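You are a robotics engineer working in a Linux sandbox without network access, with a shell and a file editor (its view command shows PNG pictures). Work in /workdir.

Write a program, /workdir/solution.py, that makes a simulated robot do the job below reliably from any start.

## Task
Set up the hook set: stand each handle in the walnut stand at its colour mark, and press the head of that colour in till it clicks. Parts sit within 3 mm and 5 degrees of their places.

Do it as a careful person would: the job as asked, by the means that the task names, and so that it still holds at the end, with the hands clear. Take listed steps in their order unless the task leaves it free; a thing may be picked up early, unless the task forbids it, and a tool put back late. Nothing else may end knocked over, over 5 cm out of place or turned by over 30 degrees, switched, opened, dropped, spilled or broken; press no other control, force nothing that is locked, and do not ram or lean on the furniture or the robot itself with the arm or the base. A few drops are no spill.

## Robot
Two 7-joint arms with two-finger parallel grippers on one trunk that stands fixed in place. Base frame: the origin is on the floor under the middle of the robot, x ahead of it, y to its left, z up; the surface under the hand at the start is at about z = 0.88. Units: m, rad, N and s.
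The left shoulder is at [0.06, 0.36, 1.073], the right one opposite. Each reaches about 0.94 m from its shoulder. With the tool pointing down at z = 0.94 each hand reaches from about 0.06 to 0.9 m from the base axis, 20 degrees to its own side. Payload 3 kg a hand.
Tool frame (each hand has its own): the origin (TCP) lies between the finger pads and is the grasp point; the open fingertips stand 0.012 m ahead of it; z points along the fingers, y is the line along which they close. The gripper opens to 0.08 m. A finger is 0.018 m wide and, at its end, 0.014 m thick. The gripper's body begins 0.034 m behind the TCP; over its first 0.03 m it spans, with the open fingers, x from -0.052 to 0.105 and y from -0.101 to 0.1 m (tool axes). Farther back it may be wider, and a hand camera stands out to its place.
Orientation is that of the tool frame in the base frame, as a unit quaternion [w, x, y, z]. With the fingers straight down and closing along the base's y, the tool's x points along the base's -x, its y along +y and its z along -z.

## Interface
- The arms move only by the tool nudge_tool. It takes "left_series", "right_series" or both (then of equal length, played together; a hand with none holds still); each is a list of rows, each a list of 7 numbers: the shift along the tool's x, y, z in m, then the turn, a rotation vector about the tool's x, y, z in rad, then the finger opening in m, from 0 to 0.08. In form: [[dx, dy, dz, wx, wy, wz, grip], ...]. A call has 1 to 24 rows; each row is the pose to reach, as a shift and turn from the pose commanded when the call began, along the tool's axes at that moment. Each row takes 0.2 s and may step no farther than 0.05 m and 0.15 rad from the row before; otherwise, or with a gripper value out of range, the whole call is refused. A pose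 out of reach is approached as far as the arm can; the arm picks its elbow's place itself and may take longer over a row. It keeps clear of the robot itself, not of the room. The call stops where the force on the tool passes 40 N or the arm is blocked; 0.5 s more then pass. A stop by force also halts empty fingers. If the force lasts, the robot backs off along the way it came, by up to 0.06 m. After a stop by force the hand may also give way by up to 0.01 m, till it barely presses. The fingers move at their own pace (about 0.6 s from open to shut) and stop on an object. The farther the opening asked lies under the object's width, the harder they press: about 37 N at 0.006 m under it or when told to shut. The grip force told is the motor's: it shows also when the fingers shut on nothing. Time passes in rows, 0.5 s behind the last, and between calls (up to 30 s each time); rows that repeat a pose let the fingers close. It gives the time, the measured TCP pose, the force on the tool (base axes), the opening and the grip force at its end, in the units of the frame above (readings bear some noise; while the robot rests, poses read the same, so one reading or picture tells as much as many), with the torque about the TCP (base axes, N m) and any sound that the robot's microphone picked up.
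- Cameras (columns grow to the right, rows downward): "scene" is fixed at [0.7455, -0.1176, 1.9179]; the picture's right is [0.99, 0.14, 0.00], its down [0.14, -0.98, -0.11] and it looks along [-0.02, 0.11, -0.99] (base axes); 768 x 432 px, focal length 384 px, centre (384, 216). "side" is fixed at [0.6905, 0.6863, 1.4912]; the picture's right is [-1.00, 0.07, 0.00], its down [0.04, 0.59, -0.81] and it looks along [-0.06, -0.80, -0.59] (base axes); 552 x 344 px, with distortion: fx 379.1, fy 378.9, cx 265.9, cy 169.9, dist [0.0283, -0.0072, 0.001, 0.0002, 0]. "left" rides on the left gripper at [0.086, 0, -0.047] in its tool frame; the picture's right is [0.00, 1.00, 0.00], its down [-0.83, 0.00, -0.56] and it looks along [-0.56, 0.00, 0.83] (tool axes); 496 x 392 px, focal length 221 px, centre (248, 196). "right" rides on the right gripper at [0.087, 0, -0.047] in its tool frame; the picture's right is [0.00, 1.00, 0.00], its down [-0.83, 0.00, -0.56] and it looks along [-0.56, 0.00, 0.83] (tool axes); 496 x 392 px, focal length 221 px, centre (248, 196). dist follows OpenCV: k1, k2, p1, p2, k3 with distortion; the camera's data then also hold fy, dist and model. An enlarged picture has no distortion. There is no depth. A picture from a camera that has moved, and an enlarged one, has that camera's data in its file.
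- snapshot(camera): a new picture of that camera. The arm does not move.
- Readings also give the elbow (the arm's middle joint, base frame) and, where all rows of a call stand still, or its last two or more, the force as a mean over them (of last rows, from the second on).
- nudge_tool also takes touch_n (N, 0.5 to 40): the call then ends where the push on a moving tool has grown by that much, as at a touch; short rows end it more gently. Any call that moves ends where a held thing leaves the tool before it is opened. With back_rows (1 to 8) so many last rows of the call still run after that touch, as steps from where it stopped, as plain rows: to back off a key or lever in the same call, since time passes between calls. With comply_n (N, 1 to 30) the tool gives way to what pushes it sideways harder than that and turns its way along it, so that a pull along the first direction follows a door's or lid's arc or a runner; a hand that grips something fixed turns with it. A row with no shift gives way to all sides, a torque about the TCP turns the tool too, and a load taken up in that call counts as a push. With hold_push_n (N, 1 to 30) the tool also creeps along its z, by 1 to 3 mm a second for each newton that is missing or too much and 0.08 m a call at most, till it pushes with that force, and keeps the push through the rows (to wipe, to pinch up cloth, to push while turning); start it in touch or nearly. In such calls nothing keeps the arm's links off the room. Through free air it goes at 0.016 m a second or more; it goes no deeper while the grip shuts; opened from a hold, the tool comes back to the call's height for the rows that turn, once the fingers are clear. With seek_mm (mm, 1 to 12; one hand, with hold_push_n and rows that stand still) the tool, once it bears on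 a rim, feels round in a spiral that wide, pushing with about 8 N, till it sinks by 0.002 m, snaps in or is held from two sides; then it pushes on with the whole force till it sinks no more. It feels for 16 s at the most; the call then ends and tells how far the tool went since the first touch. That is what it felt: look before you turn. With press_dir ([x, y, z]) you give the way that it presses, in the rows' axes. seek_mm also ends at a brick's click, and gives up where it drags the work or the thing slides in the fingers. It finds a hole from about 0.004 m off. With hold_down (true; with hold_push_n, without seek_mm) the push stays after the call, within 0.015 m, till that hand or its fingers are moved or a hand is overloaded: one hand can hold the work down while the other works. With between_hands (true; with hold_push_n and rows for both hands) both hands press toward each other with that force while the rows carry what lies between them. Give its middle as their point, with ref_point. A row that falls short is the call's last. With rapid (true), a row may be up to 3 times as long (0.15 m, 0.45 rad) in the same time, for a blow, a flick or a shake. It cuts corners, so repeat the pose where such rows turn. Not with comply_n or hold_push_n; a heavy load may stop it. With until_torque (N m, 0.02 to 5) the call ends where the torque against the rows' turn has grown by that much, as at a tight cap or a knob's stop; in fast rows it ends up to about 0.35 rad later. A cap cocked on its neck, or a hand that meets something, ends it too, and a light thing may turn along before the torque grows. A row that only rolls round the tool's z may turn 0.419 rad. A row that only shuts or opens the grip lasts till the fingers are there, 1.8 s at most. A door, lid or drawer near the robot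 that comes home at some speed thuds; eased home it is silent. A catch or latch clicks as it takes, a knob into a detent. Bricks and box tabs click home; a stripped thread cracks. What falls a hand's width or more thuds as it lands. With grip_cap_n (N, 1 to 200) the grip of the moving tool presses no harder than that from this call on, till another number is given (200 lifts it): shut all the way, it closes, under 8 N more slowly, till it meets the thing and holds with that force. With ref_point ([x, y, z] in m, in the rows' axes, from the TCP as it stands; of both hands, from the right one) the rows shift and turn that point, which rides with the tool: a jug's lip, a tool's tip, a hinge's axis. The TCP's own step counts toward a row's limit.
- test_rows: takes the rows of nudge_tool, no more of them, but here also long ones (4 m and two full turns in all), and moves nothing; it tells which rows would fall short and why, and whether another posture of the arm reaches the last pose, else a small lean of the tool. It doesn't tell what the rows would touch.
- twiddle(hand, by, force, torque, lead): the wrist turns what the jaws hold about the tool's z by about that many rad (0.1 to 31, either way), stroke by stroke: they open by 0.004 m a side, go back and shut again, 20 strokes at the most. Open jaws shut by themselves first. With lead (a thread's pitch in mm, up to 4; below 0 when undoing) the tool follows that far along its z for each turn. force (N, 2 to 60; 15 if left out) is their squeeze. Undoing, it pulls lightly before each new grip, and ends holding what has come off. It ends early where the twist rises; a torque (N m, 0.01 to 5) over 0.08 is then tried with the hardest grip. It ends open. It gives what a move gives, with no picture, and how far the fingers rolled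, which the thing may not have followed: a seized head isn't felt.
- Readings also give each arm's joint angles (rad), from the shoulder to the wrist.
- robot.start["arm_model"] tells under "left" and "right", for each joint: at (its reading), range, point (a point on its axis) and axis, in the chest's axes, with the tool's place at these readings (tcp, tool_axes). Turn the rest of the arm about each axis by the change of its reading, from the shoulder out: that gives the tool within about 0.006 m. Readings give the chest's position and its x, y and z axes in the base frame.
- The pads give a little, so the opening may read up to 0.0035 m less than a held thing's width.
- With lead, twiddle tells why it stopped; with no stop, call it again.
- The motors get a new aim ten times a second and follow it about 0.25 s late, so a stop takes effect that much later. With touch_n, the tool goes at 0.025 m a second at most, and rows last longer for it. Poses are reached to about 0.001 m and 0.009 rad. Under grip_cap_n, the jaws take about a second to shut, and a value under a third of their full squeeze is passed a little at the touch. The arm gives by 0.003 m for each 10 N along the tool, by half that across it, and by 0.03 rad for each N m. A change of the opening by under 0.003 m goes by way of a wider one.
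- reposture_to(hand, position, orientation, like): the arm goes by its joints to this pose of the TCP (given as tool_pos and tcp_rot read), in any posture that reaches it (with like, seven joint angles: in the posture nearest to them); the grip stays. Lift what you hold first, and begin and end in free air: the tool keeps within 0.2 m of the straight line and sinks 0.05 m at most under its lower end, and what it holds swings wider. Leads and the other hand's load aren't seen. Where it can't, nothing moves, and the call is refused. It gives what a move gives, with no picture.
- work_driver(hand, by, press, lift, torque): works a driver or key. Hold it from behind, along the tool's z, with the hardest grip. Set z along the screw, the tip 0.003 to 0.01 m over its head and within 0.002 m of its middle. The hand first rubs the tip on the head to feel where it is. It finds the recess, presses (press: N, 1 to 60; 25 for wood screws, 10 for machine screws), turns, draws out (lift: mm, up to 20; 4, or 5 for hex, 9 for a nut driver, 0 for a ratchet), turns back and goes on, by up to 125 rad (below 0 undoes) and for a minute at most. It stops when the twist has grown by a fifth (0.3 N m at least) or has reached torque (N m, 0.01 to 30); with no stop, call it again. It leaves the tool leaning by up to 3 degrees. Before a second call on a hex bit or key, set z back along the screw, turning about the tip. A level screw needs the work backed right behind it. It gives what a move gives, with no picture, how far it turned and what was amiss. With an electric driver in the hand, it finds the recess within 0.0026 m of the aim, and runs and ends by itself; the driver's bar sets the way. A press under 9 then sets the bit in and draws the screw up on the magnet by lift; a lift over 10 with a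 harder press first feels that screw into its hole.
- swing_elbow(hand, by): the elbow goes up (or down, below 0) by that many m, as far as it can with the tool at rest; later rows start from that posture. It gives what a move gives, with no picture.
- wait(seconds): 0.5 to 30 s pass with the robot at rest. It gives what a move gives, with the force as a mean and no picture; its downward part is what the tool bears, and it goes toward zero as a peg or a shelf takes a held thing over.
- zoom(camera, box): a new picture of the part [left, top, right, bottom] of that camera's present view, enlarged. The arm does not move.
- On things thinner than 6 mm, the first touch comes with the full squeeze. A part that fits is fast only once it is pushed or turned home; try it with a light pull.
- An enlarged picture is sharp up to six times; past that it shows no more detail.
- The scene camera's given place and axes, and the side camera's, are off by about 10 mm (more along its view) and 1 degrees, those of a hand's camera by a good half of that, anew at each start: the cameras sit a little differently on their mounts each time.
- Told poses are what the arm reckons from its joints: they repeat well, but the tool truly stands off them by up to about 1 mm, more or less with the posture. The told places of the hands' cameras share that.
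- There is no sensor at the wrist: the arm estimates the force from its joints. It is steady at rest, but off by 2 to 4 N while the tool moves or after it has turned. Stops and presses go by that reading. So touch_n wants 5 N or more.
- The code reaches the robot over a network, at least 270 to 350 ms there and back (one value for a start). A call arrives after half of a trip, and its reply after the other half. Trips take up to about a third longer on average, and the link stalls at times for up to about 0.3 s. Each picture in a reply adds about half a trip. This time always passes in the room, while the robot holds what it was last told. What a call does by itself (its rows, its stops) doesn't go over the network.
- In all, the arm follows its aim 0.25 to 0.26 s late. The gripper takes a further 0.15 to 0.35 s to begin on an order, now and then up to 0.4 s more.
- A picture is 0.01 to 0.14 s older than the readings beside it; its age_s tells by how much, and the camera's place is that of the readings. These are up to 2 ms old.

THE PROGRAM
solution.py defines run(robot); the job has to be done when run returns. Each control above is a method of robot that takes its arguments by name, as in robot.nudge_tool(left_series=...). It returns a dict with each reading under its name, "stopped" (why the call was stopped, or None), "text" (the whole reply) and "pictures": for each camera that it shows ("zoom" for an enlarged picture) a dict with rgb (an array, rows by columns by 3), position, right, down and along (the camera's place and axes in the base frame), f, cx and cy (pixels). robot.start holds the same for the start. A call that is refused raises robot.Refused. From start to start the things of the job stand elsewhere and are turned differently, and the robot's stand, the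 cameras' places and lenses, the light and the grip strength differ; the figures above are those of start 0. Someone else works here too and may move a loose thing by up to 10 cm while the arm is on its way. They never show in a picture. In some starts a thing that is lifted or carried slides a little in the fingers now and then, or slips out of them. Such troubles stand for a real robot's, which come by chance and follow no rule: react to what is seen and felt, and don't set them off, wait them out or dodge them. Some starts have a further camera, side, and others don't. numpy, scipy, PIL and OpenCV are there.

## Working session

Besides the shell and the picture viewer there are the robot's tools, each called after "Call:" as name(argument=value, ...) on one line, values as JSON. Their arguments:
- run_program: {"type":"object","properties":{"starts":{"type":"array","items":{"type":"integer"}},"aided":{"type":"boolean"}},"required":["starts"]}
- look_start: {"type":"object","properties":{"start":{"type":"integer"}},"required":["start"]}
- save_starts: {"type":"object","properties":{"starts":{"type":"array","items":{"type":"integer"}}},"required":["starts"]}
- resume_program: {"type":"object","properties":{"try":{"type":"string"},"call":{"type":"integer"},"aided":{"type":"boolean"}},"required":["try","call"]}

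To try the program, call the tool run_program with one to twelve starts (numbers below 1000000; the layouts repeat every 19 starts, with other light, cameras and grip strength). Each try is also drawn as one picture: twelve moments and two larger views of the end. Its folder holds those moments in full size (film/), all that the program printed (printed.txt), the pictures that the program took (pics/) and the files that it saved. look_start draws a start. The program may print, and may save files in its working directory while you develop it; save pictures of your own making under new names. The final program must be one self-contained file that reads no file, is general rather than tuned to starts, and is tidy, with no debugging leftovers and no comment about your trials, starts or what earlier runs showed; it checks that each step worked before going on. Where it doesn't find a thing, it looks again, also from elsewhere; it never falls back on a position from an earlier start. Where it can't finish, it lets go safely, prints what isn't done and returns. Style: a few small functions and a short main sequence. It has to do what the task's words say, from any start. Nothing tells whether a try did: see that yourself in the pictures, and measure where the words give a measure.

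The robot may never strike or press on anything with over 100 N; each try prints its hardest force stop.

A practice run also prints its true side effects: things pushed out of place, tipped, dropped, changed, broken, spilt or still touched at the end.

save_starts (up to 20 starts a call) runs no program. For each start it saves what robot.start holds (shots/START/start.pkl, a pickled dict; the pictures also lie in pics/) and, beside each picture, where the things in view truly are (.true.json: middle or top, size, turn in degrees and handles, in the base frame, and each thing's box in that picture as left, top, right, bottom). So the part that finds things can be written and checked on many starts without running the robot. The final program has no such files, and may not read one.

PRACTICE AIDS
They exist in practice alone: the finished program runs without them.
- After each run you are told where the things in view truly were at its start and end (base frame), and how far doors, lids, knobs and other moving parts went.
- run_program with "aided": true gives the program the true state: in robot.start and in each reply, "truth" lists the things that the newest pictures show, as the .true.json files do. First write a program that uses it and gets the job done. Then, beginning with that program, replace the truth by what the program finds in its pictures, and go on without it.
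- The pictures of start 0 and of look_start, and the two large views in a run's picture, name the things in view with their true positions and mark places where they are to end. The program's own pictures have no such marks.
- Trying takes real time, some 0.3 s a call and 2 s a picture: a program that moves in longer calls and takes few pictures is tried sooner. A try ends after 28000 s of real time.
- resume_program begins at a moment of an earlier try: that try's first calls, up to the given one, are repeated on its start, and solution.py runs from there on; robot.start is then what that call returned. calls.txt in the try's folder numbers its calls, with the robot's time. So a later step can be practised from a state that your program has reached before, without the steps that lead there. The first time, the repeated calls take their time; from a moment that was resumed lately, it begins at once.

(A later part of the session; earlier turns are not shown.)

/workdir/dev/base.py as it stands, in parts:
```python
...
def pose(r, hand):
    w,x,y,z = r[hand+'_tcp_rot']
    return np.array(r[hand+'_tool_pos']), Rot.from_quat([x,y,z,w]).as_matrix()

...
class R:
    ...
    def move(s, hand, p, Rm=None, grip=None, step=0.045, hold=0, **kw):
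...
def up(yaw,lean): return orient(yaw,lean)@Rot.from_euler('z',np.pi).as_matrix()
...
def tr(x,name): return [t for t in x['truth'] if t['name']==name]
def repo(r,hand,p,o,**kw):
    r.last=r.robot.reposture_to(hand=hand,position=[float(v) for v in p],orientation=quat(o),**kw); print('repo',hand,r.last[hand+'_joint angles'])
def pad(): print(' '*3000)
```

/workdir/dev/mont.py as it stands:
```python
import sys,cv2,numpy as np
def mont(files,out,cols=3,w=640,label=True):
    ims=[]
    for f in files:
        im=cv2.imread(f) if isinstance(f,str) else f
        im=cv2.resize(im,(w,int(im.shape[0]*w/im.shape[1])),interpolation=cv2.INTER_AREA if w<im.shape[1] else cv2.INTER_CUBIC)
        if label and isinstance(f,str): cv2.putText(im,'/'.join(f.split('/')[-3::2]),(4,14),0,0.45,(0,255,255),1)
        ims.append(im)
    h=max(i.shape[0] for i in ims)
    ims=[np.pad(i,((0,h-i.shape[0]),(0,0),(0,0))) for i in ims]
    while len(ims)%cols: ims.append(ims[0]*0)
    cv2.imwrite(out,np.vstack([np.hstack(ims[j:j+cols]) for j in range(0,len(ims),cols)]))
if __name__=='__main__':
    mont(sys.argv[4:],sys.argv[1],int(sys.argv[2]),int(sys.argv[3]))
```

View /tmp/a.png

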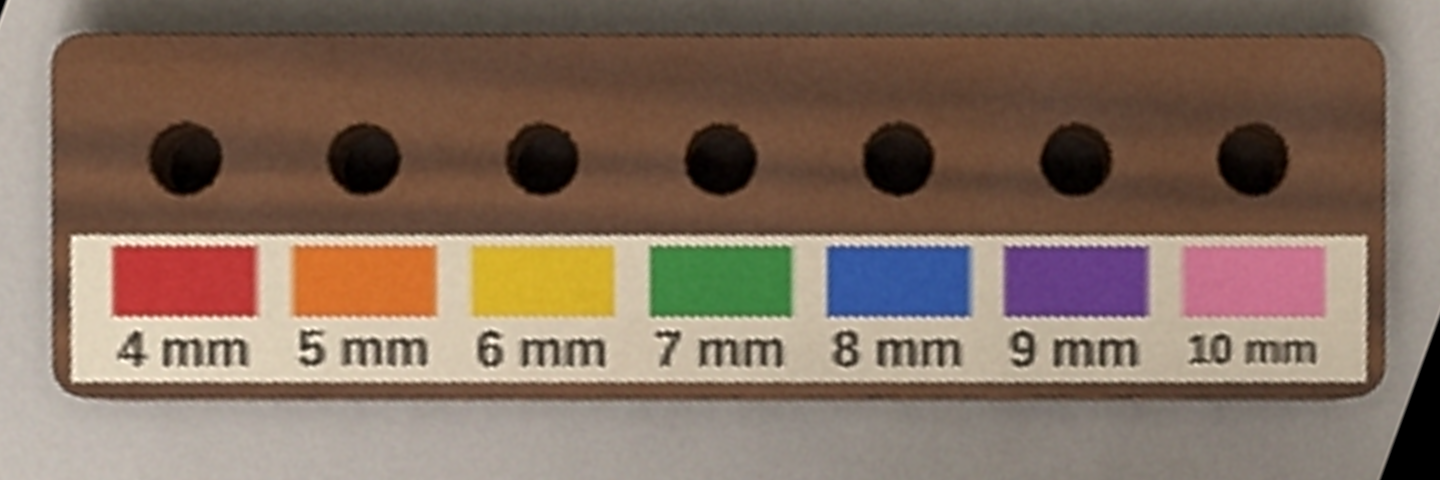

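```bash
cd /workdir && cat dev/base.py > solution.py; cat >> solution.py <<'EOF'
np.set_printoptions(precision=2,suppress=True,linewidth=200)
def run(robot):
    r=R(robot); h='right'
    repo(r,h,[0.70,-0.2,1.1],up(0.3,0.55))
    cmd=[np.array([0.70,-0.2,1.1]),up(0.3,0.55)]
    def go(p,o=None,step=0.045,hold=0,tag='',**kw):
        o=cmd[1] if o is None else o
        d=cmd[1].T@(np.array(p)-cmd[0]); w=Rot.from_matrix(cmd[1].T@o).as_rotvec()
        n=int(max(1,np.ceil(np.linalg.norm(d)/step),np.ceil(np.linalg.norm(w)/0.14)))
        t0=r.last['time']
        r.last=robot.nudge_tool(right_series=[[*map(float,d*k/n),*map(float,w*k/n),0.01] for k in list(range(1,n+1))+[n]*hold],**kw)
        cmd[:]=np.array(p),o
        q,Q=pose(r.last,h)
        print(tag,'dt %.1f'%(r.last['time']-t0),'err',(q-p)*1000,np.degrees(Rot.from_matrix(Q@o.T).as_rotvec()),'F',r.last[h+'_wrist_force'],np.array(r.last[h+'_joint angles']),r.last['stopped'] or '')
    P=np.array([0.778,-0.069,0.98])
    go(P,tag='long'); go(P,tag='stay'); go(P,hold=5,tag='stay5')
    for d in ([.3,0,0],[.3,0,0],[-.5,0,0],[0,.3,0],[0,.3,0],[0,-.5,0],[0,0,.5],[1,1,0],[-2,0,0],[0,-2,0],[0,0,-5],[0,0,-10],[0,0,20],[20,0,0],[-20,0,0]):
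        go(cmd[0]+np.array(d)/1000,tag=str(d))
    go(cmd[0]+[0,0,-0.02],step=0.002,tag='slow')
    go(cmd[0]+[0,0,-0.01],touch_n=8,tag='touchfree')
    go([0.778,-0.069,0.942],tag='above')
    for z in (0.940,0.938,0.936,0.934,0.932,0.930,0.934,0.942):
        go([0.778,-0.069,z],hold=2,tag='z%.3f'%z)
    go([0.778,-0.069,1.05],tag='up')
    for rad in (0.82,0.85,0.87,0.88,0.89,0.90):
        a=0.45
        go([0.06+rad*np.cos(a),-0.36+rad*np.sin(a),1.05],up(a,0.55),tag='R%.2f'%rad)
        go(cmd[0],tag='  stay')
    go([0.75,-0.35,1.05],up(0,0.55),tag='back')
    go([0.66,-0.2,0.99+0.03],up(0.3,0.55),tag='near')
    go([0.66,-0.2,0.99+0.03],up(0.9,0.55),tag='near')
    go([0.66,-0.2,0.99+0.03],up(-0.4,0.55),tag='near')
    go([0.80,0.0,1.05],up(0.45,0.55),tag='far')
    pad()
EOF
```

```text
(no output)
```

Call:
run_program(starts=[0])

```text
start 0: the program ran to its end; ended at 71 s after 48 calls; force stops 0; side effects: none; picture: runs/006_start0/film.png
truly, at the start (base frame, m): walnut hook stand middle [0.792, -0.062, 0.902], turned -62.0 degrees; hook handle middle [0.707, 0.315, 0.932], turned -57.0 degrees; hook handle middle [0.68, 0.268, 0.932], turned -57.0 degrees; hook handle middle [0.76, 0.234, 0.932], turned -57.0 degrees; hook handle middle [0.733, 0.188, 0.932], turned -57.0 degrees; hook handle middle [0.654, 0.308, 0.932], turned -57.0 degrees; hook handle middle [0.734, 0.274, 0.932], turned -57.0 degrees; hook handle middle [0.707, 0.228, 0.932], turned -57.0 degrees; hook head middle [0.786, -0.371, 0.933], turned -89.0 degrees; hook head middle [0.834, -0.346, 0.933], turned -89.0 degrees; hook head middle [0.785, -0.275, 0.933], turned -89.0 degrees; hook head middle [0.833, -0.298, 0.933], turned -89.0 degrees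; hook head middle [0.834, -0.394, 0.933], turned -89.0 degrees; hook head middle [0.787, -0.419, 0.933], turned -89.0 degrees; hook head middle [0.785, -0.323, 0.933], turned -89.0 degrees; handle block middle [0.714, 0.261, 0.895], turned -57.0 degrees
truly, at the end (base frame, m): walnut hook stand middle [0.792, -0.062, 0.902], turned -62.0 degrees; hook handle middle [0.707, 0.315, 0.932], turned -57.0 degrees; hook handle middle [0.68, 0.268, 0.932], turned -57.0 degrees; hook handle middle [0.76, 0.234, 0.932], turned -57.0 degrees; hook handle middle [0.733, 0.188, 0.932], turned -57.0 degrees; hook handle middle [0.654, 0.308, 0.932], turned -57.0 degrees; hook handle middle [0.734, 0.274, 0.932], turned -57.0 degrees; hook handle middle [0.707, 0.228, 0.932], turned -57.0 degrees; hook head middle [0.786, -0.371, 0.933], turned -89.0 degrees; hook head middle [0.834, -0.346, 0.933], turned -89.0 degrees; hook head middle [0.785, -0.275, 0.933], turned -89.0 degrees; hook head middle [0.833, -0.298, 0.933], turned -89.0 degrees; hook head middle [0.834, -0.394, 0.933], turned -89.0 degrees; hook head middle [0.787, -0.419, 0.933], turned -89.0 degrees; hook head middle [0.785, -0.323, 0.933], turned -89.0 degrees; handle block middle [0.714, 0.261, 0.895], turned -57.0 degrees
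```

```bash
cd /workdir && D=$(ls -d runs/*|tail -1); grep -v '^ *$' $D/printed.txt | cut -c1-260
```

```text
repo right [2.101, -0.422, -1.782, 2.028, -0.723, 0.548, -2.726]
long dt 1.9 err [-0.1  0.   0.2] [-0.17 -0.07 -0.04] F [-1.2, 2.2, -4.3] [ 2.75 -0.9  -2.14  1.58 -1.23  0.68 -2.37] 
stay dt 1.2 err [-0.3 -0.1 -0.2] [-0.07 -0.2   0.11] F [-1.2, 2.6, -4.9] [ 2.75 -0.9  -2.14  1.58 -1.23  0.68 -2.37] 
stay5 dt 2.1 err [-0.3 -0.1 -0.2] [-0.07 -0.2   0.11] F [-1.1, 2.5, -5.0] [ 2.75 -0.9  -2.14  1.58 -1.23  0.68 -2.37] 
[0.3, 0, 0] dt 1.2 err [-0.6 -0.1 -0.2] [-0.07 -0.2   0.11] F [-1.2, 2.6, -4.7] [ 2.75 -0.9  -2.14  1.58 -1.23  0.68 -2.37] 
[0.3, 0, 0] dt 1.0 err [-0.9 -0.1 -0.2] [-0.07 -0.2   0.11] F [-1.0, 2.5, -5.0] [ 2.75 -0.9  -2.14  1.58 -1.23  0.68 -2.37] 
[-0.5, 0, 0] dt 1.1 err [-0.4 -0.1 -0.2] [-0.07 -0.2   0.11] F [-0.9, 2.8, -5.1] [ 2.75 -0.9  -2.14  1.58 -1.23  0.68 -2.37] 
[0, 0.3, 0] dt 1.1 err [-0.4 -0.4 -0.3] [-0.07 -0.2   0.11] F [-0.7, 2.3, -4.6] [ 2.75 -0.9  -2.14  1.58 -1.23  0.68 -2.37] 
[0, 0.3, 0] dt 1.1 err [-0.4 -0.7 -0.3] [-0.07 -0.2   0.11] F [-0.7, 2.6, -5.1] [ 2.75 -0.9  -2.14  1.58 -1.23  0.68 -2.37] 
[0, -0.5, 0] dt 1.0 err [-0.4 -0.2 -0.2] [-0.07 -0.2   0.11] F [-0.9, 2.5, -5.1] [ 2.75 -0.9  -2.14  1.58 -1.23  0.68 -2.37] 
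[0, 0, 0.5] dt 1.1 err [-0.3  0.1  0.1] [-0.07 -0.2   0.11] F [-0.6, 2.7, -4.1] [ 2.75 -0.89 -2.14  1.58 -1.23  0.68 -2.37] 
[1, 1, 0] dt 1.1 err [-0.5  0.3  0.1] [-0.09 -0.09  0.12] F [-0.5, 3.1, -4.6] [ 2.75 -0.9  -2.14  1.58 -1.23  0.68 -2.37] 
[-2, 0, 0] dt 1.1 err [-0.4  0.1  0. ] [-0.07 -0.2   0.11] F [0.1, 2.3, -5.3] [ 2.75 -0.89 -2.14  1.58 -1.23  0.68 -2.37] 
[0, -2, 0] dt 1.0 err [0.2 0.  0. ] [-0.07 -0.2   0.11] F [0.0, 3.5, -5.1] [ 2.74 -0.89 -2.14  1.58 -1.23  0.68 -2.37] 
[0, 0, -5] dt 1.1 err [0.  0.1 0.2] [-0.09 -0.09  0.12] F [-0.5, 3.6, -4.1] [ 2.75 -0.9  -2.14  1.58 -1.24  0.67 -2.37] 
[0, 0, -10] dt 1.1 err [ 0.5 -0.2  0.6] [-0.07 -0.2   0.11] F [-1.4, 2.6, -2.4] [ 2.75 -0.91 -2.15  1.58 -1.26  0.66 -2.35] 
[0, 0, 20] dt 1.1 err [0.2 0.3 0.2] [-0.09 -0.09  0.12] F [-1.6, 3.3, -4.0] [ 2.73 -0.89 -2.12  1.58 -1.23  0.69 -2.38] 
[20, 0, 0] dt 1.1 err [-0.5  0.5  0.4] [-0.09 -0.09  0.12] F [-1.6, 3.7, -4.7] [ 2.77 -0.94 -2.13  1.5  -1.22  0.72 -2.43] 
[-20, 0, 0] dt 1.2 err [-0.6 -0.5 -0.3] [-0.07 -0.2   0.11] F [-1.5, 3.5, -3.7] [ 2.73 -0.9  -2.12  1.59 -1.24  0.69 -2.37] 
slow dt 3.0 err [ 0.3 -0.1  0.2] [-0.07 -0.2   0.11] F [-1.6, 3.2, -5.3] [ 2.75 -0.91 -2.16  1.59 -1.25  0.66 -2.35] 
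touchfree dt 1.4 err [-0.2  0.4  0.1] [-0.07 -0.2   0.11] F [0.9, 0.2, 0.5] [ 2.76 -0.92 -2.17  1.59 -1.27  0.65 -2.34] 
above dt 1.2 err [0.1 0.4 0.4] [-0.15 -0.21 -0.03] F [1.3, -0.4, 0.4] [ 2.75 -0.98 -2.14  1.57 -1.35  0.67 -2.31] 
z0.940 dt 1.6 err [0.  0.  0.3] [-0.07 -0.2   0.11] F [0.7, -0.2, 0.5] [ 2.75 -0.98 -2.14  1.57 -1.35  0.67 -2.31] 
z0.938 dt 1.4 err [-0.2  0.   1.2] [-0.07 -0.2   0.11] F [1.7, -0.8, 2.2] [ 2.75 -0.98 -2.14  1.57 -1.35  0.67 -2.31] 
z0.936 dt 1.5 err [-0.3  0.   3.1] [-0.02 -0.3   0.  ] F [1.5, -1.0, 6.5] [ 2.75 -0.98 -2.14  1.57 -1.36  0.67 -2.31] 
z0.934 dt 1.5 err [-0.3  0.   5.1] [-0.01 -0.41 -0.  ] F [0.8, -2.0, 9.7] [ 2.75 -0.98 -2.14  1.58 -1.36  0.66 -2.31] 
z0.932 dt 1.5 err [-0.5 -0.1  7.1] [ 0.12 -0.53  0.04] F [0.9, -2.8, 12.0] [ 2.75 -0.98 -2.14  1.58 -1.36  0.66 -2.3 ] 
z0.930 dt 1.5 err [-0.6 -0.1  9.1] [-0.01 -0.41 -0.  ] F [-1.0, -2.9, 15.9] [ 2.75 -0.98 -2.14  1.58 -1.36  0.66 -2.31] 
z0.934 dt 1.5 err [-0.6 -0.1  5.1] [-0.02 -0.3   0.  ] F [-1.8, -2.8, 9.9] [ 2.75 -0.98 -2.14  1.58 -1.36  0.67 -2.31] 
z0.942 dt 1.5 err [ 0.  -0.1  0.2] [-0.04 -0.19  0.  ] F [1.7, -0.2, 0.5] [ 2.74 -0.98 -2.13  1.57 -1.35  0.67 -2.31] 
up dt 1.4 err [ 0.  -0.1 -0.1] [-0.06 -0.08  0.01] F [1.1, 0.7, 0.0] [ 2.68 -0.87 -1.99  1.55 -1.18  0.81 -2.44] 
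R0.82 dt 1.3 err [ 0.53 -0.57  0.7 ] [-0.14  0.19 -0.35] F [-0.1, -0.8, 1.3] [ 2.86 -1.04 -1.95  1.29 -1.23  0.91 -2.62] 
  stay dt 1.1 err [0.13 0.43 0.2 ] [-0.12  0.05  0.13] F [-0.3, 0.0, 0.4] [ 2.86 -1.05 -1.94  1.3  -1.22  0.91 -2.62] 
R0.85 dt 1.2 err [-14.58  -6.12   0.7 ] [-0.17  0.15  0.24] F [0.9, 0.2, 1.2] [ 2.86 -1.32 -1.62  1.2  -1.58  1.14 -2.63] 
  stay dt 1.0 err [-14.48  -6.72   0.8 ] [-0.12  0.05  0.13] F [-0.1, 0.0, 0.5] [ 2.86 -1.32 -1.62  1.2  -1.58  1.13 -2.63] 
R0.87 dt 1.1 err [-32.49 -15.42   0.8 ] [-0.12  0.05  0.13] F [0.0, 0.3, 0.4] [ 2.86 -1.32 -1.62  1.2  -1.58  1.13 -2.63] 
  stay dt 1.0 err [-32.49 -15.42   0.8 ] [-0.12  0.05  0.13] F [0.2, 0.0, 0.5] [ 2.86 -1.32 -1.62  1.2  -1.58  1.13 -2.63] 
R0.88 dt 1.1 err [-41.49 -19.77   0.8 ] [-0.12  0.05  0.13] F [0.1, 0.1, 0.5] [ 2.86 -1.32 -1.62  1.2  -1.58  1.13 -2.63] 
  stay dt 1.1 err [-41.49 -19.77   0.8 ] [-0.12  0.05  0.13] F [0.0, -0.1, 0.5] [ 2.86 -1.32 -1.62  1.2  -1.58  1.13 -2.63] 
R0.89 dt 1.1 err [-50.5  -24.12   0.8 ] [-0.12  0.05  0.13] F [0.0, 0.0, 0.5] [ 2.86 -1.32 -1.62  1.2  -1.58  1.13 -2.63] 
  stay dt 1.1 err [-50.5  -24.12   0.8 ] [-0.12  0.05  0.13] F [0.1, 0.1, 0.7] [ 2.86 -1.32 -1.62  1.2  -1.58  1.13 -2.63] 
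R0.90 dt 1.1 err [-59.5  -28.47   0.8 ] [-0.12  0.05  0.13] F [0.0, -0.2, 0.8] [ 2.86 -1.32 -1.62  1.2  -1.58  1.13 -2.63] 
  stay dt 1.1 err [-59.5  -28.47   0.8 ] [-0.12  0.05  0.13] F [-0.1, 0.0, 1.1] [ 2.86 -1.32 -1.62  1.2  -1.58  1.13 -2.63] 
back dt 2.7 err [-59.6 -28.7   0.1] [-0.03  0.05  0.11] F [-0.7, 0.9, 0.0] [ 1.74 -1.24 -1.43  2.11 -1.61  1.11 -2.33] 
near dt 1.8 err [-60.2 -28.9   0. ] [-0.19  0.04 -0.03] F [0.9, -0.4, 0.2] [ 1.8  -1.24 -1.41  2.37 -1.64  1.06 -2.27] 
near dt 1.9 err [-60.2 -28.8   0.5] [ 0.06 -0.18  0.04] F [0.8, -0.4, 1.6] [ 1.79 -1.42 -1.43  2.31 -1.41  1.03 -3.06] 
near dt 3.1 err [-59.3 -29.    0.3] [-0.02 -0.21 -0.08] F [1.0, 0.1, 1.1] [ 1.94 -1.02 -1.39  2.31 -1.61  1.32 -1.51] 
far dt 2.3 err [-59.9 -29.   -0.2] [ 0.01 -0.04  0.15] F [1.0, 1.0, 1.4] [ 2.59 -1.23 -1.59  1.62 -1.57  1.09 -2.45] 
```

```bash
cd /workdir && cat dev/base.py > solution.py; cat >> solution.py <<'EOF'
np.set_printoptions(precision=2,suppress=True,linewidth=200)
def run(robot):
  r=R(robot)
  for h,s in (('right',-1),('left',1)):
    repo(r,h,[0.70,0.36*s,1.15],up(0,0.55),like=[0,0.2,0,1.8,0,0.7,-3.1])
    def go(p,o,step=0.045,hold=0,tag='',**kw):
        p0,R0=pose(r.last,h)
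        d=R0.T@(np.array(p)-p0); w=Rot.from_matrix(R0.T@o).as_rotvec()
        n=int(max(1,np.ceil(np.linalg.norm(d)/step),np.ceil(np.linalg.norm(w)/0.14)))
        t0=r.last['time']
        r.last=robot.nudge_tool(**{h+'_series':[[*map(float,d*k/n),*map(float,w*k/n),0.01] for k in list(range(1,n+1))+[n]*hold]},**kw)
        q,Q=pose(r.last,h)
        print(tag,'dt %.1f'%(r.last['time']-t0),'err',(q-p)*1000,np.array(r.last[h+'_joint angles']),r.last['stopped'] or '')
    for rad,z in ((0.78,1.05),(0.82,1.05),(0.85,1.05),(0.87,1.05),(0.88,1.05),(0.89,1.05),(0.90,1.05),(0.87,0.99),(0.87,1.15),(0.75,1.15),(0.75,1.0),(0.68,1.0),(0.87,1.05)):
        a=-s*0.45
        go([0.06+rad*np.cos(a),0.36*s+rad*np.sin(a),z],up(a,0.55),tag='R%.2f z%.2f'%(rad,z))
        if rad==0.90: print([l for l in r.last['text'].split('\n') if not l.startswith(('left_','right_','chest'))])
    for k in range(2):
        go([0.66,0.3*s,1.1],up(0,0.55),tag='near')
        go([0.66,0.3*s,1.0],up(0,0.55),tag='near')
        go([0.66,0.3*s,1.1],up(0,0.55),tag='near')
        go([0.85,0.0,1.05],up(-s*0.43,0.55),tag='far')
    go([0.66,0.45*s,1.2],up(0,0.55),tag='home')
  pad()
EOF
```

```text
(no output)
```

Call:
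run_program(starts=[0], aided=true)

```text
start 0: the program ran to its end; ended at 101 s after 46 calls; force stops 0; side effects: none; picture: runs/007_start0/film.png
truly, at the start (base frame, m): walnut hook stand middle [0.792, -0.062, 0.902], turned -62.0 degrees; hook handle middle [0.707, 0.315, 0.932], turned -57.0 degrees; hook handle middle [0.68, 0.268, 0.932], turned -57.0 degrees; hook handle middle [0.76, 0.234, 0.932], turned -57.0 degrees; hook handle middle [0.733, 0.188, 0.932], turned -57.0 degrees; hook handle middle [0.654, 0.308, 0.932], turned -57.0 degrees; hook handle middle [0.734, 0.274, 0.932], turned -57.0 degrees; hook handle middle [0.707, 0.228, 0.932], turned -57.0 degrees; hook head middle [0.786, -0.371, 0.933], turned -89.0 degrees; hook head middle [0.834, -0.346, 0.933], turned -89.0 degrees; hook head middle [0.785, -0.275, 0.933], turned -89.0 degrees; hook head middle [0.833, -0.298, 0.933], turned -89.0 degrees; hook head middle [0.834, -0.394, 0.933], turned -89.0 degrees; hook head middle [0.787, -0.419, 0.933], turned -89.0 degrees; hook head middle [0.785, -0.323, 0.933], turned -89.0 degrees; handle block middle [0.714, 0.261, 0.895], turned -57.0 degrees
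truly, at the end (base frame, m): walnut hook stand middle [0.834, -0.014, 0.902], turned -61.0 degrees; hook handle middle [0.707, 0.315, 0.932], turned -57.0 degrees; hook handle middle [0.68, 0.268, 0.932], turned -57.0 degrees; hook handle middle [0.76, 0.234, 0.932], turned -57.0 degrees; hook handle middle [0.733, 0.188, 0.932], turned -57.0 degrees; hook handle middle [0.654, 0.308, 0.932], turned -57.0 degrees; hook handle middle [0.734, 0.274, 0.932], turned -57.0 degrees; hook handle middle [0.707, 0.228, 0.932], turned -57.0 degrees; hook head middle [0.786, -0.371, 0.933], turned -89.0 degrees; hook head middle [0.834, -0.346, 0.933], turned -89.0 degrees; hook head middle [0.785, -0.275, 0.933], turned -89.0 degrees; hook head middle [0.833, -0.298, 0.933], turned -89.0 degrees; hook head middle [0.834, -0.394, 0.933], turned -89.0 degrees; hook head middle [0.787, -0.419, 0.933], turned -89.0 degrees; hook head middle [0.785, -0.323, 0.933], turned -89.0 degrees; head block middle [0.81, -0.347, 0.892], turned -89.0 degrees
```

```bash
cd /workdir && D=$(ls -d runs/*|tail -1); grep -v '^ *$' $D/printed.txt | cut -c1-360
```

```text
repo right [0.106, -0.009, -0.106, 2.073, -0.003, 0.527, -3.142]
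R0.78 z1.05 dt 3.3 err [ 1.15 -2.17  0.  ] [ 0.34  0.51  0.13  1.61 -0.12  0.47 -3.07] 
R0.82 z1.05 dt 1.1 err [-1.17  1.73  0.6 ] [ 0.35  0.65  0.13  1.38 -0.13  0.58 -3.06] 
R0.85 z1.05 dt 2.0 err [ 0.82 -0.02 -0.5 ] [ 0.35  0.78  0.14  1.17 -0.13  0.64 -3.09] 
R0.87 z1.05 dt 1.2 err [-0.69  0.18  0.2 ] [ 0.38  0.87  0.13  1.   -0.14  0.72 -3.08] 
R0.88 z1.05 dt 1.2 err [ 0.41 -0.07  0.4 ] [ 0.38  0.95  0.13  0.85 -0.14  0.8  -3.09] 
R0.89 z1.05 dt 1.2 err [-0.3   0.48 -0.9 ] [ 0.4   1.04  0.13  0.7  -0.14  0.85 -3.1 ] 
R0.90 z1.05 dt 1.3 err [-5.6  -2.07 -0.1 ] [ 0.41  1.12  0.13  0.56 -0.14  0.92 -3.1 ] 
['time: 16.6', 'right hand out of reach, approached as far as the arm can: row 1 (row 1: the arm is stretched; short by 0.005 m and 0.0 rad)', "right joints allow a turn about the tool's z of: [5.236, -0.524]"]
R0.87 z0.99 dt 2.2 err [0.71 0.68 0.  ] [ 0.39  0.93  0.1   1.04 -0.1   0.62 -3.1 ] 
R0.87 z1.15 dt 1.7 err [-0.79 -0.12 -0.7 ] [ 0.4   0.93  0.13  0.64 -0.12  1.02 -3.11] 
R0.75 z1.15 dt 1.7 err [-0.34 -0.82 -0.1 ] [ 0.29  0.33  0.18  1.63 -0.09  0.63 -3.09] 
R0.75 z1.00 dt 1.9 err [0.16 0.58 0.3 ] [ 0.34  0.49  0.12  1.78 -0.13  0.33 -3.05] 
R0.68 z1.00 dt 1.3 err [ 0.6  -0.38 -0.3 ] [ 0.3   0.3   0.14  2.08 -0.13  0.21 -3.05] 
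R0.87 z1.05 dt 2.0 err [-0.89  0.68  0.4 ] [ 0.38  0.88  0.12  0.99 -0.13  0.74 -3.09] 
near dt 2.8 err [-0.2 -0.3 -0.9] [ 0.16 -0.06 -0.06  2.27 -0.15  0.38 -2.91] 
near dt 1.7 err [ 0.2  0.2 -0.5] [ 0.14  0.11 -0.06  2.35 -0.22  0.14 -2.85] 
near dt 1.5 err [-0.5  0.9  0.9] [ 0.13 -0.07 -0.03  2.27 -0.15  0.39 -2.92] 
far dt 2.5 err [-0.2 -0.7  0.9] [ 0.35  0.87  0.13  1.   -0.13  0.73 -3.09] 
near dt 2.6 err [ 0.4 -0.1 -2.2] [ 0.16 -0.06 -0.06  2.27 -0.13  0.37 -2.94] 
near dt 2.2 err [-0.3 -1.1  0.3] [ 0.15  0.1  -0.08  2.35 -0.28  0.14 -2.8 ] 
near dt 1.5 err [-0.2  0.3  0.1] [ 0.14 -0.06 -0.04  2.27 -0.14  0.4  -2.92] 
far dt 2.8 err [ 0.  -0.1  0. ] [ 0.35  0.87  0.13  1.   -0.14  0.73 -3.09] 
home dt 3.2 err [-0.6 -0.8 -2.7] [-0.09 -0.14 -0.07  2.1   0.14  0.64 -3.39] 
repo left [0.035, -0.01, -0.035, 2.075, -0.005, 0.529, -3.136]
R0.78 z1.05 dt 3.2 err [-0.35  1.47  0.9 ] [ 0.34  0.51  0.12  1.61 -0.11  0.48 -3.08] 
R0.82 z1.05 dt 1.0 err [-1.17 -0.43  0.9 ] [ 0.35  0.65  0.13  1.38 -0.12  0.57 -3.08] 
R0.85 z1.05 dt 1.9 err [ 0.32 -1.28 -1.  ] [ 0.37  0.78  0.13  1.17 -0.13  0.65 -3.08] 
R0.87 z1.05 dt 1.0 err [-0.29 -0.08  0.  ] [ 0.38  0.88  0.13  0.99 -0.13  0.73 -3.09] 
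R0.88 z1.05 dt 1.1 err [ 0.51 -0.63  0.2 ] [ 0.39  0.95  0.13  0.86 -0.13  0.78 -3.09] 
R0.89 z1.05 dt 1.4 err [-0.6   0.02 -0.2 ] [ 0.4   1.04  0.13  0.69 -0.13  0.87 -3.1 ] 
R0.90 z1.05 dt 1.2 err [-5.2   2.67 -0.4 ] [ 0.41  1.15  0.12  0.5  -0.13  0.95 -3.12] 
['time: 64.7', 'left hand out of reach, approached as far as the arm can: row 1 (row 1: the arm is stretched; short by 0.006 m and 0.0 rad)', "left joints allow a turn about the tool's z of: [0.524, -5.236]"]
R0.87 z0.99 dt 2.2 err [ 0.51 -1.08 -0.5 ] [ 0.41  0.93  0.07  1.04 -0.09  0.62 -3.1 ] 
R0.87 z1.15 dt 1.7 err [-0.79  1.62  0.9 ] [ 0.41  0.93  0.11  0.63 -0.1   1.03 -3.12] 
R0.75 z1.15 dt 2.6 err [ 1.36 -1.38 -1.8 ] [ 0.37  0.34  0.1   1.62 -0.04  0.64 -3.12] 
R0.75 z1.00 dt 2.4 err [-0.24  1.52  1.2 ] [ 0.36  0.48  0.09  1.79 -0.1   0.33 -3.07] 
R0.68 z1.00 dt 1.3 err [-0.2  -0.32 -0.7 ] [ 0.33  0.3   0.11  2.08 -0.12  0.21 -3.06] 
R0.87 z1.05 dt 2.2 err [-0.39  0.62  0.3 ] [ 0.39  0.87  0.1   1.   -0.11  0.73 -3.1 ] 
near dt 3.4 err [-0.6 -1.8 -0.9] [ 0.2  -0.06 -0.1   2.27 -0.16  0.39 -2.91] 
near dt 1.5 err [0.1 0.6 0.3] [ 0.19  0.11 -0.11  2.35 -0.23  0.14 -2.84] 
near dt 1.8 err [-0.3 -0.6 -0.5] [ 0.18 -0.06 -0.08  2.27 -0.15  0.39 -2.92] 
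far dt 3.2 err [-1.1  1.5  1.6] [ 0.37  0.85  0.1   1.02 -0.09  0.72 -3.11] 
near dt 3.2 err [ 0.6 -1.7  0.4] [ 0.2  -0.06 -0.09  2.26 -0.14  0.4  -2.93] 
near dt 1.4 err [-0.5  0.2  0.3] [ 0.18  0.1  -0.11  2.36 -0.26  0.13 -2.82] 
near dt 1.8 err [0.6 0.1 0. ] [ 0.18 -0.06 -0.08  2.27 -0.14  0.39 -2.93] 
far dt 3.3 err [ 1.1  2.2 -1.5] [ 0.36  0.87  0.1   1.   -0.1   0.72 -3.1 ] 
home dt 4.0 err [-1.4 -2.2  0.4] [-0.04 -0.15 -0.11  2.1   0.1   0.65 -3.36] 
```

```bash
cd /workdir && D=$(ls -d runs/*|tail -1); python3 - <<EOF
import cv2,glob,numpy as np
fs=sorted(glob.glob('$D/film/*.png')); ims=[]
for f in fs:
    im=cv2.imread(f)[40:420,250:520].copy(); cv2.putText(im,f.split('/')[-1],(150,20),0,0.5,(0,0,255),1); ims.append(cv2.resize(im,None,fx=.8,fy=.8))
cv2.imwrite('/tmp/a.png',np.vstack([np.hstack(ims[:6]),np.hstack(ims[6:12])]))
EOF
```

```text
(no output)
```

View /tmp/a.png

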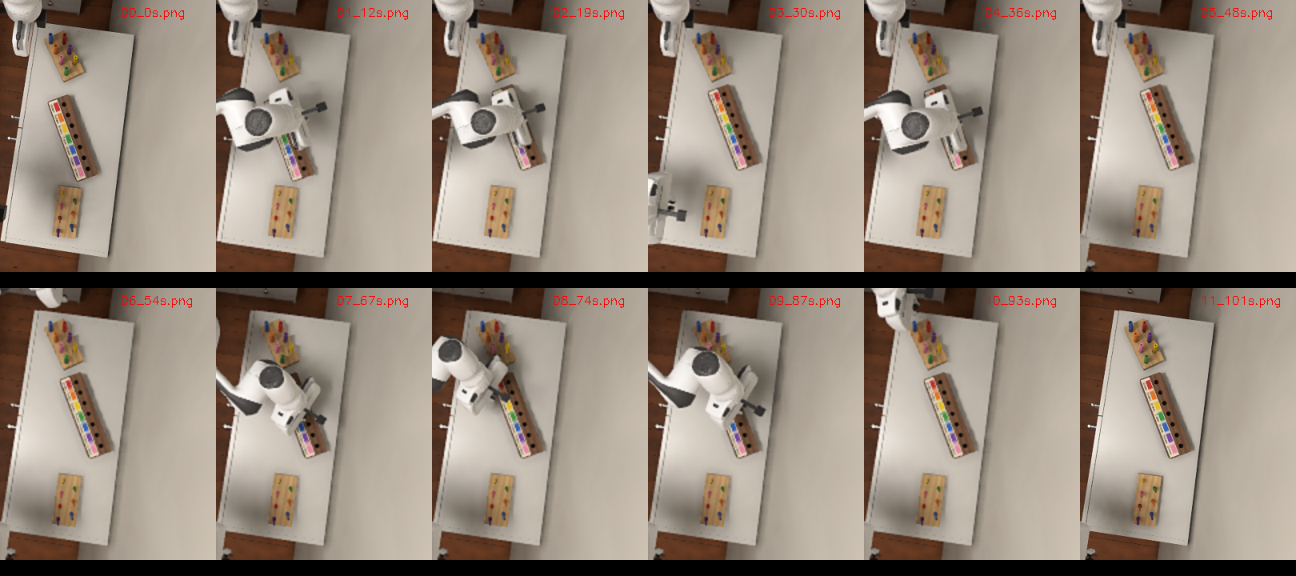

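```bash
cd /workdir && cat > dev/log.py <<'EOF'

# ---- development wrapper ----
import json as _json
class _Logged:
    def __init__(s, robot):
        s._r=robot; s.start=robot.start; s.Refused=robot.Refused; s.n=0; s.f=open('log.jsonl','w'); s._put('start',{},robot.start)
    def _put(s,name,kw,x):
        s.truth=x.get('truth')
        s.f.write(_json.dumps({'n':s.n,'call':name,'kw':kw,**{k:v for k,v in x.items() if k not in('pictures','text','arm_model')},'npic':len(x.get('pictures',{}))},default=lambda o:o.tolist())+'\n'); s.f.flush()
    def __getattr__(s,name):
        def call(**kw):
            s.n+=1
            x=getattr(s._r,name)(**kw); s._put(name,kw,x); return x
        return call
_run=run
def run(robot):
    try: _run(_Logged(robot))
    finally: print(' '*3000)
EOF
cat dev/base.py > solution.py; cat >> solution.py <<'EOF'
def run(robot):
    r=R(robot); L=np.radians(30); T=robot.start['truth']
    for h,s in (('right',-1),('left',1)):
        repo(r,h,[0.68,0.40*s,1.2],up(0,L),like=[0,0.2,0,1.8,0,0.7,-3.1])
    for h,s,name,top,dep in (('left',1,'hook handle',0.978,0.008),('right',-1,'hook head',0.976,0.010)):
        for p,yaw,lean in (([0.70,0.2*s,1.24],-0.2*s,L),([0.74,0.0,1.08],-0.5*s,L),([0.72,0.10*s,1.10],0.4*s,L),([0.68,-0.08*s,1.10],-0.9*s,L),([0.64,0.0,1.08],-0.3*s,1.0),([0.74,0.1*s,1.12],-0.3*s,0.2)):
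            r.move(h,p,up(yaw,lean),grip=0.08,hold=2); x=robot.snapshot(camera=h)
        r.move(h,[0.72,0.28*s,1.12],up(0,L),hold=2); x=robot.snapshot(camera=h)
        for k in (0,2,6):
            c=np.array(tr(x,name)[k]['centre']); yaw=np.arctan2(c[1]-0.36*s,c[0]-0.06); f=np.array([np.cos(yaw),np.sin(yaw),0]); o=up(yaw,L)
            g=np.array([c[0],c[1],top-dep])-0.0015*f
            r.move(h,g+[0,0,0.05]-0.03*f,o,grip=0.028,hold=2); robot.snapshot(camera=h)
            r.move(h,g+[0,0,0.035],o,hold=2); r.move(h,g,o,step=0.01,hold=2); r.move(h,g,o,grip=0)
            robot.zoom(camera=h,box=[148,220,348,380])
            r.move(h,g+[0,0,0.105],o,step=0.02,hold=2); robot.zoom(camera=h,box=[148,220,348,380])
            r.move(h,g+[0,0,0.035],o,hold=2); r.move(h,g+[0,0,0.03],o,hold=2);r.move(h,g,o,step=0.005,touch_n=10); r.move(h,None,o,grip=0.028)
            r.move(h,g+[0,0,0.105],o)
        r.move(h,[0.68,0.40*s,1.2],up(0,L))
EOF
cat dev/log.py >> solution.py
```

```text
(no output)
```

Call:
run_program(starts=[13,12,5], aided=true)

```text
start 13: the program ran to its end; ended at 172 s after 110 calls; force stops 0; side effects: none; picture: runs/008_start13/film.png
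truly, at the start (base frame, m): walnut hook stand middle [0.803, 0.081, 0.902], turned 48.0 degrees; hook handle middle [0.839, 0.397, 0.932], turned -116.0 degrees; hook handle middle [0.785, 0.397, 0.932], turned -116.0 degrees; hook handle middle [0.797, 0.311, 0.932], turned -116.0 degrees; hook handle middle [0.743, 0.31, 0.932], turned -116.0 degrees; hook handle middle [0.806, 0.44, 0.932], turned -116.0 degrees; hook handle middle [0.818, 0.354, 0.932], turned -116.0 degrees; hook handle middle [0.764, 0.353, 0.932], turned -116.0 degrees; hook head middle [0.722, -0.223, 0.933], turned -55.0 degrees; hook head middle [0.747, -0.176, 0.933], turned -55.0 degrees; hook head middle [0.667, -0.145, 0.933], turned -55.0 degrees; hook head middle [0.72, -0.137, 0.933], turned -55.0 degrees; hook head middle [0.775, -0.215, 0.933], turned -55.0 degrees; hook head middle [0.75, -0.262, 0.933], turned -55.0 degrees; hook head middle [0.694, -0.184, 0.933], turned -55.0 degrees; head block middle [0.728, -0.19, 0.892], turned -55.0 degrees
truly, at the end (base frame, m): walnut hook stand middle [0.803, 0.081, 0.902], turned 48.0 degrees; hook handle middle [0.84, 0.398, 0.932], turned -116.0 degrees; hook handle middle [0.785, 0.397, 0.932], turned -116.0 degrees; hook handle middle [0.797, 0.311, 0.932], turned -116.0 degrees; hook handle middle [0.744, 0.31, 0.932], turned -116.0 degrees; hook handle middle [0.806, 0.44, 0.932], turned -116.0 degrees; hook handle middle [0.818, 0.354, 0.932], turned -116.0 degrees; hook handle middle [0.764, 0.353, 0.932], turned -116.0 degrees; hook head middle [0.722, -0.222, 0.933], turned -56.0 degrees; hook head middle [0.747, -0.176, 0.933], turned -55.0 degrees; hook head middle [0.667, -0.145, 0.933], turned -55.0 degrees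; hook head middle [0.72, -0.136, 0.933], turned -55.0 degrees; hook head middle [0.775, -0.215, 0.933], turned -55.0 degrees; hook head middle [0.75, -0.262, 0.933], turned -55.0 degrees; hook head middle [0.694, -0.184, 0.933], turned -55.0 degrees; handle block middle [0.796, 0.365, 0.895], turned -116.0 degrees

start 12: the program ran to its end; ended at 169 s after 110 calls; force stops 0; side effects: none; picture: runs/008_start12/film.png
truly, at the start (base frame, m): walnut hook stand middle [0.778, 0.03, 0.902], turned 9.0 degrees; hook handle middle [0.754, 0.404, 0.932], turned -90.0 degrees; hook handle middle [0.706, 0.38, 0.932], turned -90.0 degrees; hook handle middle [0.753, 0.308, 0.932], turned -90.0 degrees; hook handle middle [0.705, 0.284, 0.932], turned -90.0 degrees; hook handle middle [0.706, 0.428, 0.932], turned -90.0 degrees; hook handle middle [0.753, 0.356, 0.932], turned -90.0 degrees; hook handle middle [0.705, 0.332, 0.932], turned -90.0 degrees; hook head middle [0.657, -0.208, 0.933], turned -94.0 degrees; hook head middle [0.707, -0.188, 0.933], turned -94.0 degrees; hook head middle [0.664, -0.113, 0.933], turned -94.0 degrees; hook head middle [0.71, -0.14, 0.933], turned -94.0 degrees; hook head middle [0.703, -0.236, 0.933], turned -94.0 degrees; hook head middle [0.653, -0.256, 0.933], turned -94.0 degrees; hook head middle [0.661, -0.16, 0.933], turned -94.0 degrees; handle block middle [0.729, 0.356, 0.895], turned -90.0 degrees
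truly, at the end (base frame, m): walnut hook stand middle [0.778, 0.03, 0.902], turned 9.0 degrees; hook handle middle [0.754, 0.404, 0.932], turned -91.0 degrees; hook handle middle [0.706, 0.38, 0.932], turned -90.0 degrees; hook handle middle [0.753, 0.308, 0.932], turned -90.0 degrees; hook handle middle [0.705, 0.284, 0.932], turned -90.0 degrees; hook handle middle [0.706, 0.428, 0.932], turned -90.0 degrees; hook handle middle [0.753, 0.356, 0.932], turned -90.0 degrees; hook handle middle [0.706, 0.332, 0.932], turned -90.0 degrees; hook head middle [0.656, -0.208, 0.933], turned -94.0 degrees; hook head middle [0.706, -0.188, 0.933], turned -95.0 degrees; hook head middle [0.665, -0.112, 0.933], turned -94.0 degrees; hook head middle [0.71, -0.14, 0.933], turned -95.0 degrees; hook head middle [0.702, -0.236, 0.933], turned -95.0 degrees; hook head middle [0.653, -0.256, 0.933], turned -95.0 degrees; hook head middle [0.661, -0.16, 0.933], turned -94.0 degrees; handle block middle [0.729, 0.356, 0.895], turned -90.0 degrees

start 5: the program ran to its end; ended at 183 s after 110 calls; force stops 0; side effects: none; picture: runs/008_start5/film.png
truly, at the start (base frame, m): walnut hook stand middle [0.8, 0.05, 0.902], turned 141.0 degrees; hook handle middle [0.852, 0.377, 0.932], turned -120.0 degrees; hook handle middle [0.799, 0.381, 0.932], turned -120.0 degrees; hook handle middle [0.804, 0.294, 0.932], turned -120.0 degrees; hook handle middle [0.75, 0.298, 0.932], turned -120.0 degrees; hook handle middle [0.823, 0.422, 0.932], turned -120.0 degrees; hook handle middle [0.828, 0.336, 0.932], turned -120.0 degrees; hook handle middle [0.774, 0.339, 0.932], turned -120.0 degrees; hook head middle [0.708, -0.25, 0.933], turned -66.0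 degrees; hook head middle [0.742, -0.209, 0.933], turned -66.0 degrees; hook head middle [0.669, -0.163, 0.933], turned -66.0 degrees; hook head middle [0.723, -0.165, 0.933], turned -66.0 degrees; hook head middle [0.762, -0.253, 0.933], turned -66.0 degrees; hook head middle [0.728, -0.294, 0.933], turned -66.0 degrees; hook head middle [0.689, -0.206, 0.933], turned -66.0 degrees; head block middle [0.72, -0.219, 0.892], turned -66.0 degrees
truly, at the end (base frame, m): walnut hook stand middle [0.8, 0.05, 0.902], turned 141.0 degrees; hook handle middle [0.853, 0.377, 0.932], turned -120.0 degrees; hook handle middle [0.799, 0.381, 0.932], turned -120.0 degrees; hook handle middle [0.803, 0.294, 0.932], turned -120.0 degrees; hook handle middle [0.75, 0.298, 0.932], turned -120.0 degrees; hook handle middle [0.823, 0.422, 0.932], turned -120.0 degrees; hook handle middle [0.828, 0.336, 0.932], turned -120.0 degrees; hook handle middle [0.774, 0.339, 0.932], turned -120.0 degrees; hook head middle [0.708, -0.25, 0.933], turned -66.0 degrees; hook head middle [0.742, -0.209, 0.933], turned -66.0 degrees; hook head middle [0.669, -0.163, 0.933], turned -65.0 degrees; hook head middle [0.723, -0.165, 0.933], turned -66.0 degrees; hook head middle [0.762, -0.253, 0.933], turned -66.0 degrees; hook head middle [0.728, -0.294, 0.933], turned -66.0 degrees; hook head middle [0.689, -0.207, 0.933], turned -66.0 degrees; handle block middle [0.807, 0.348, 0.895], turned -120.0 degrees
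```

```bash
cd /workdir; ls runs; D=$(ls -d runs/*|tail -1); ls $D $D/pics | grep -v json | tr '\n' ' '; grep -hE "gap 0.0[01]" $D/printed.txt | cut -c1-200 | head -40 | awk 'NR%5==1||NR%5==0'
```

```text
002_start0
003_start0
004_start0
005_start0
006_start0
007_start0
008_start12
008_start13
008_start5
runs/008_start5: calls.txt film film.png pics printed.txt solution.py  runs/008_start5/pics: 000_left.png 000_right.png 000_scene.png 000_side.png 006_left.png 009_left.png 011_left.png 014_left.png 016_left.png 019_left.png 021_left.png 024_left.png 029_zoom.png 031_zoom.png 040_left.png 045_zoom.png 048_zoom.png 057_left.png 062_zoom.png 064_zoom.png 075_right.png 077_right.png 080_right.png 082_right.png 085_right.png 087_right.png 090_right.png 092_right.png 097_zoom.png 099_zoom.png 108_right.png 113_zoom.png 115_zoom.png 123_right.png 128_zoom.png 130_zoom.png left t 42.0 at [0.8513 0.3765 0.9709] err [ 0.8 -0.5  0.9] [ 0.03  0.34 -0.03] F [2.8, -1.4, 5.6] gap 0.0141 37.1 stop None pics []
left t 51.3 at [0.8506 0.3766 0.9709] err [ 0.1 -0.4  0.9] [-0.3  -0.02 -0.12] F [0.0, 0.0, 2.4] gap 0.0143 37.1 stop None pics []
left t 62.4 at [0.8029 0.2934 0.9705] err [ 0.4 -0.7  0.5] [ 0.06  0.06 -0.02] F [-0.5, 0.7, 1.5] gap 0.0139 37.5 stop None pics []
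left t 71.8 at [0.8027 0.2936 0.9706] err [ 0.2 -0.5  0.6] [-0.16 -0.51 -0.19] F [-1.6, -0.4, 2.5] gap 0.0139 37.2 stop None pics []
left t 82.8 at [0.7733 0.3391 0.9704] err [0.8 0.1 0.4] [-0.14 -0.02 -0.01] F [-0.2, -0.4, -0.3] gap 0.0141 36.6 stop None pics []
left t 92.3 at [0.7727 0.3392 0.9704] err [0.2 0.2 0.4] [-0.06 -0.02  0.13] F [-1.3, -2.1, 1.0] gap 0.0141 37.4 stop None pics []
right t 127.7 at [ 0.707  -0.2502  0.9665] err [0.5 0.1 0.5] [-0.13 -0.04  0.19] F [1.2, 1.6, 4.9] gap 0.0034 36.7 stop None pics []
right t 137.3 at [ 0.7066 -0.2501  0.9663] err [0.1 0.2 0.3] [ 0.1  -0.24  0.24] F [-0.5, -0.3, 1.2] gap 0.0034 37.1 stop None pics []
right t 148.3 at [ 0.6675 -0.1632  0.966 ] err [-0.1  0.3  0. ] [ 0.37 -0.46 -0.33] F [-0.7, 1.1, -0.6] gap 0.005 37.1 stop None pics []
right t 157.7 at [ 0.6676 -0.1638  0.9662] err [ 0.  -0.3  0.2] [-0.12 -0.06 -0.09] F [0.7, -0.9, 0.2] gap 0.005 37.3 stop None pics []
right t 168.5 at [ 0.6874 -0.2061  0.9663] err [-0.1  0.3  0.3] [-0.06 -0.01 -0.22] F [-0.3, -0.3, 0.3] gap 0.009 37.2 stop None pics []
right t 177.9 at [ 0.6877 -0.2065  0.9662] err [ 0.2 -0.1  0.2] [-0.05 -0.37 -0.1 ] F [-0.5, -1.3, -0.5] gap 0.0088 36.9 stop None pics []
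```

```bash
cd /workdir && ls . ; find . -name "log*"; P=runs/008_start13/pics; ls $P | grep png | tr '\n' ' '; python3 dev/mont.py /tmp/a.png 4 440 $(ls $P/*.png | sed -n '5p;6p;11p;12p;13p;14p;16p;20p;21p;27p;28p;29p;30p;31p;33p;36p')
```

```text
dev
pics
runs
shots
solution.py
start0
./dev/log.py
./runs/008_start13/log.jsonl
./runs/008_start5/log.jsonl
./runs/008_start12/log.jsonl
000_left.png 000_right.png 000_scene.png 000_side.png 006_left.png 009_left.png 011_left.png 014_left.png 016_left.png 019_left.png 021_left.png 024_left.png 029_zoom.png 031_zoom.png 040_left.png 045_zoom.png 047_zoom.png 056_left.png 061_zoom.png 064_zoom.png 074_right.png 076_right.png 079_right.png 081_right.png 084_right.png 086_right.png 089_right.png 091_right.png 096_zoom.png 098_zoom.png 107_right.png 112_zoom.png 114_zoom.png 122_right.png 127_zoom.png 129_zoom.png 
```

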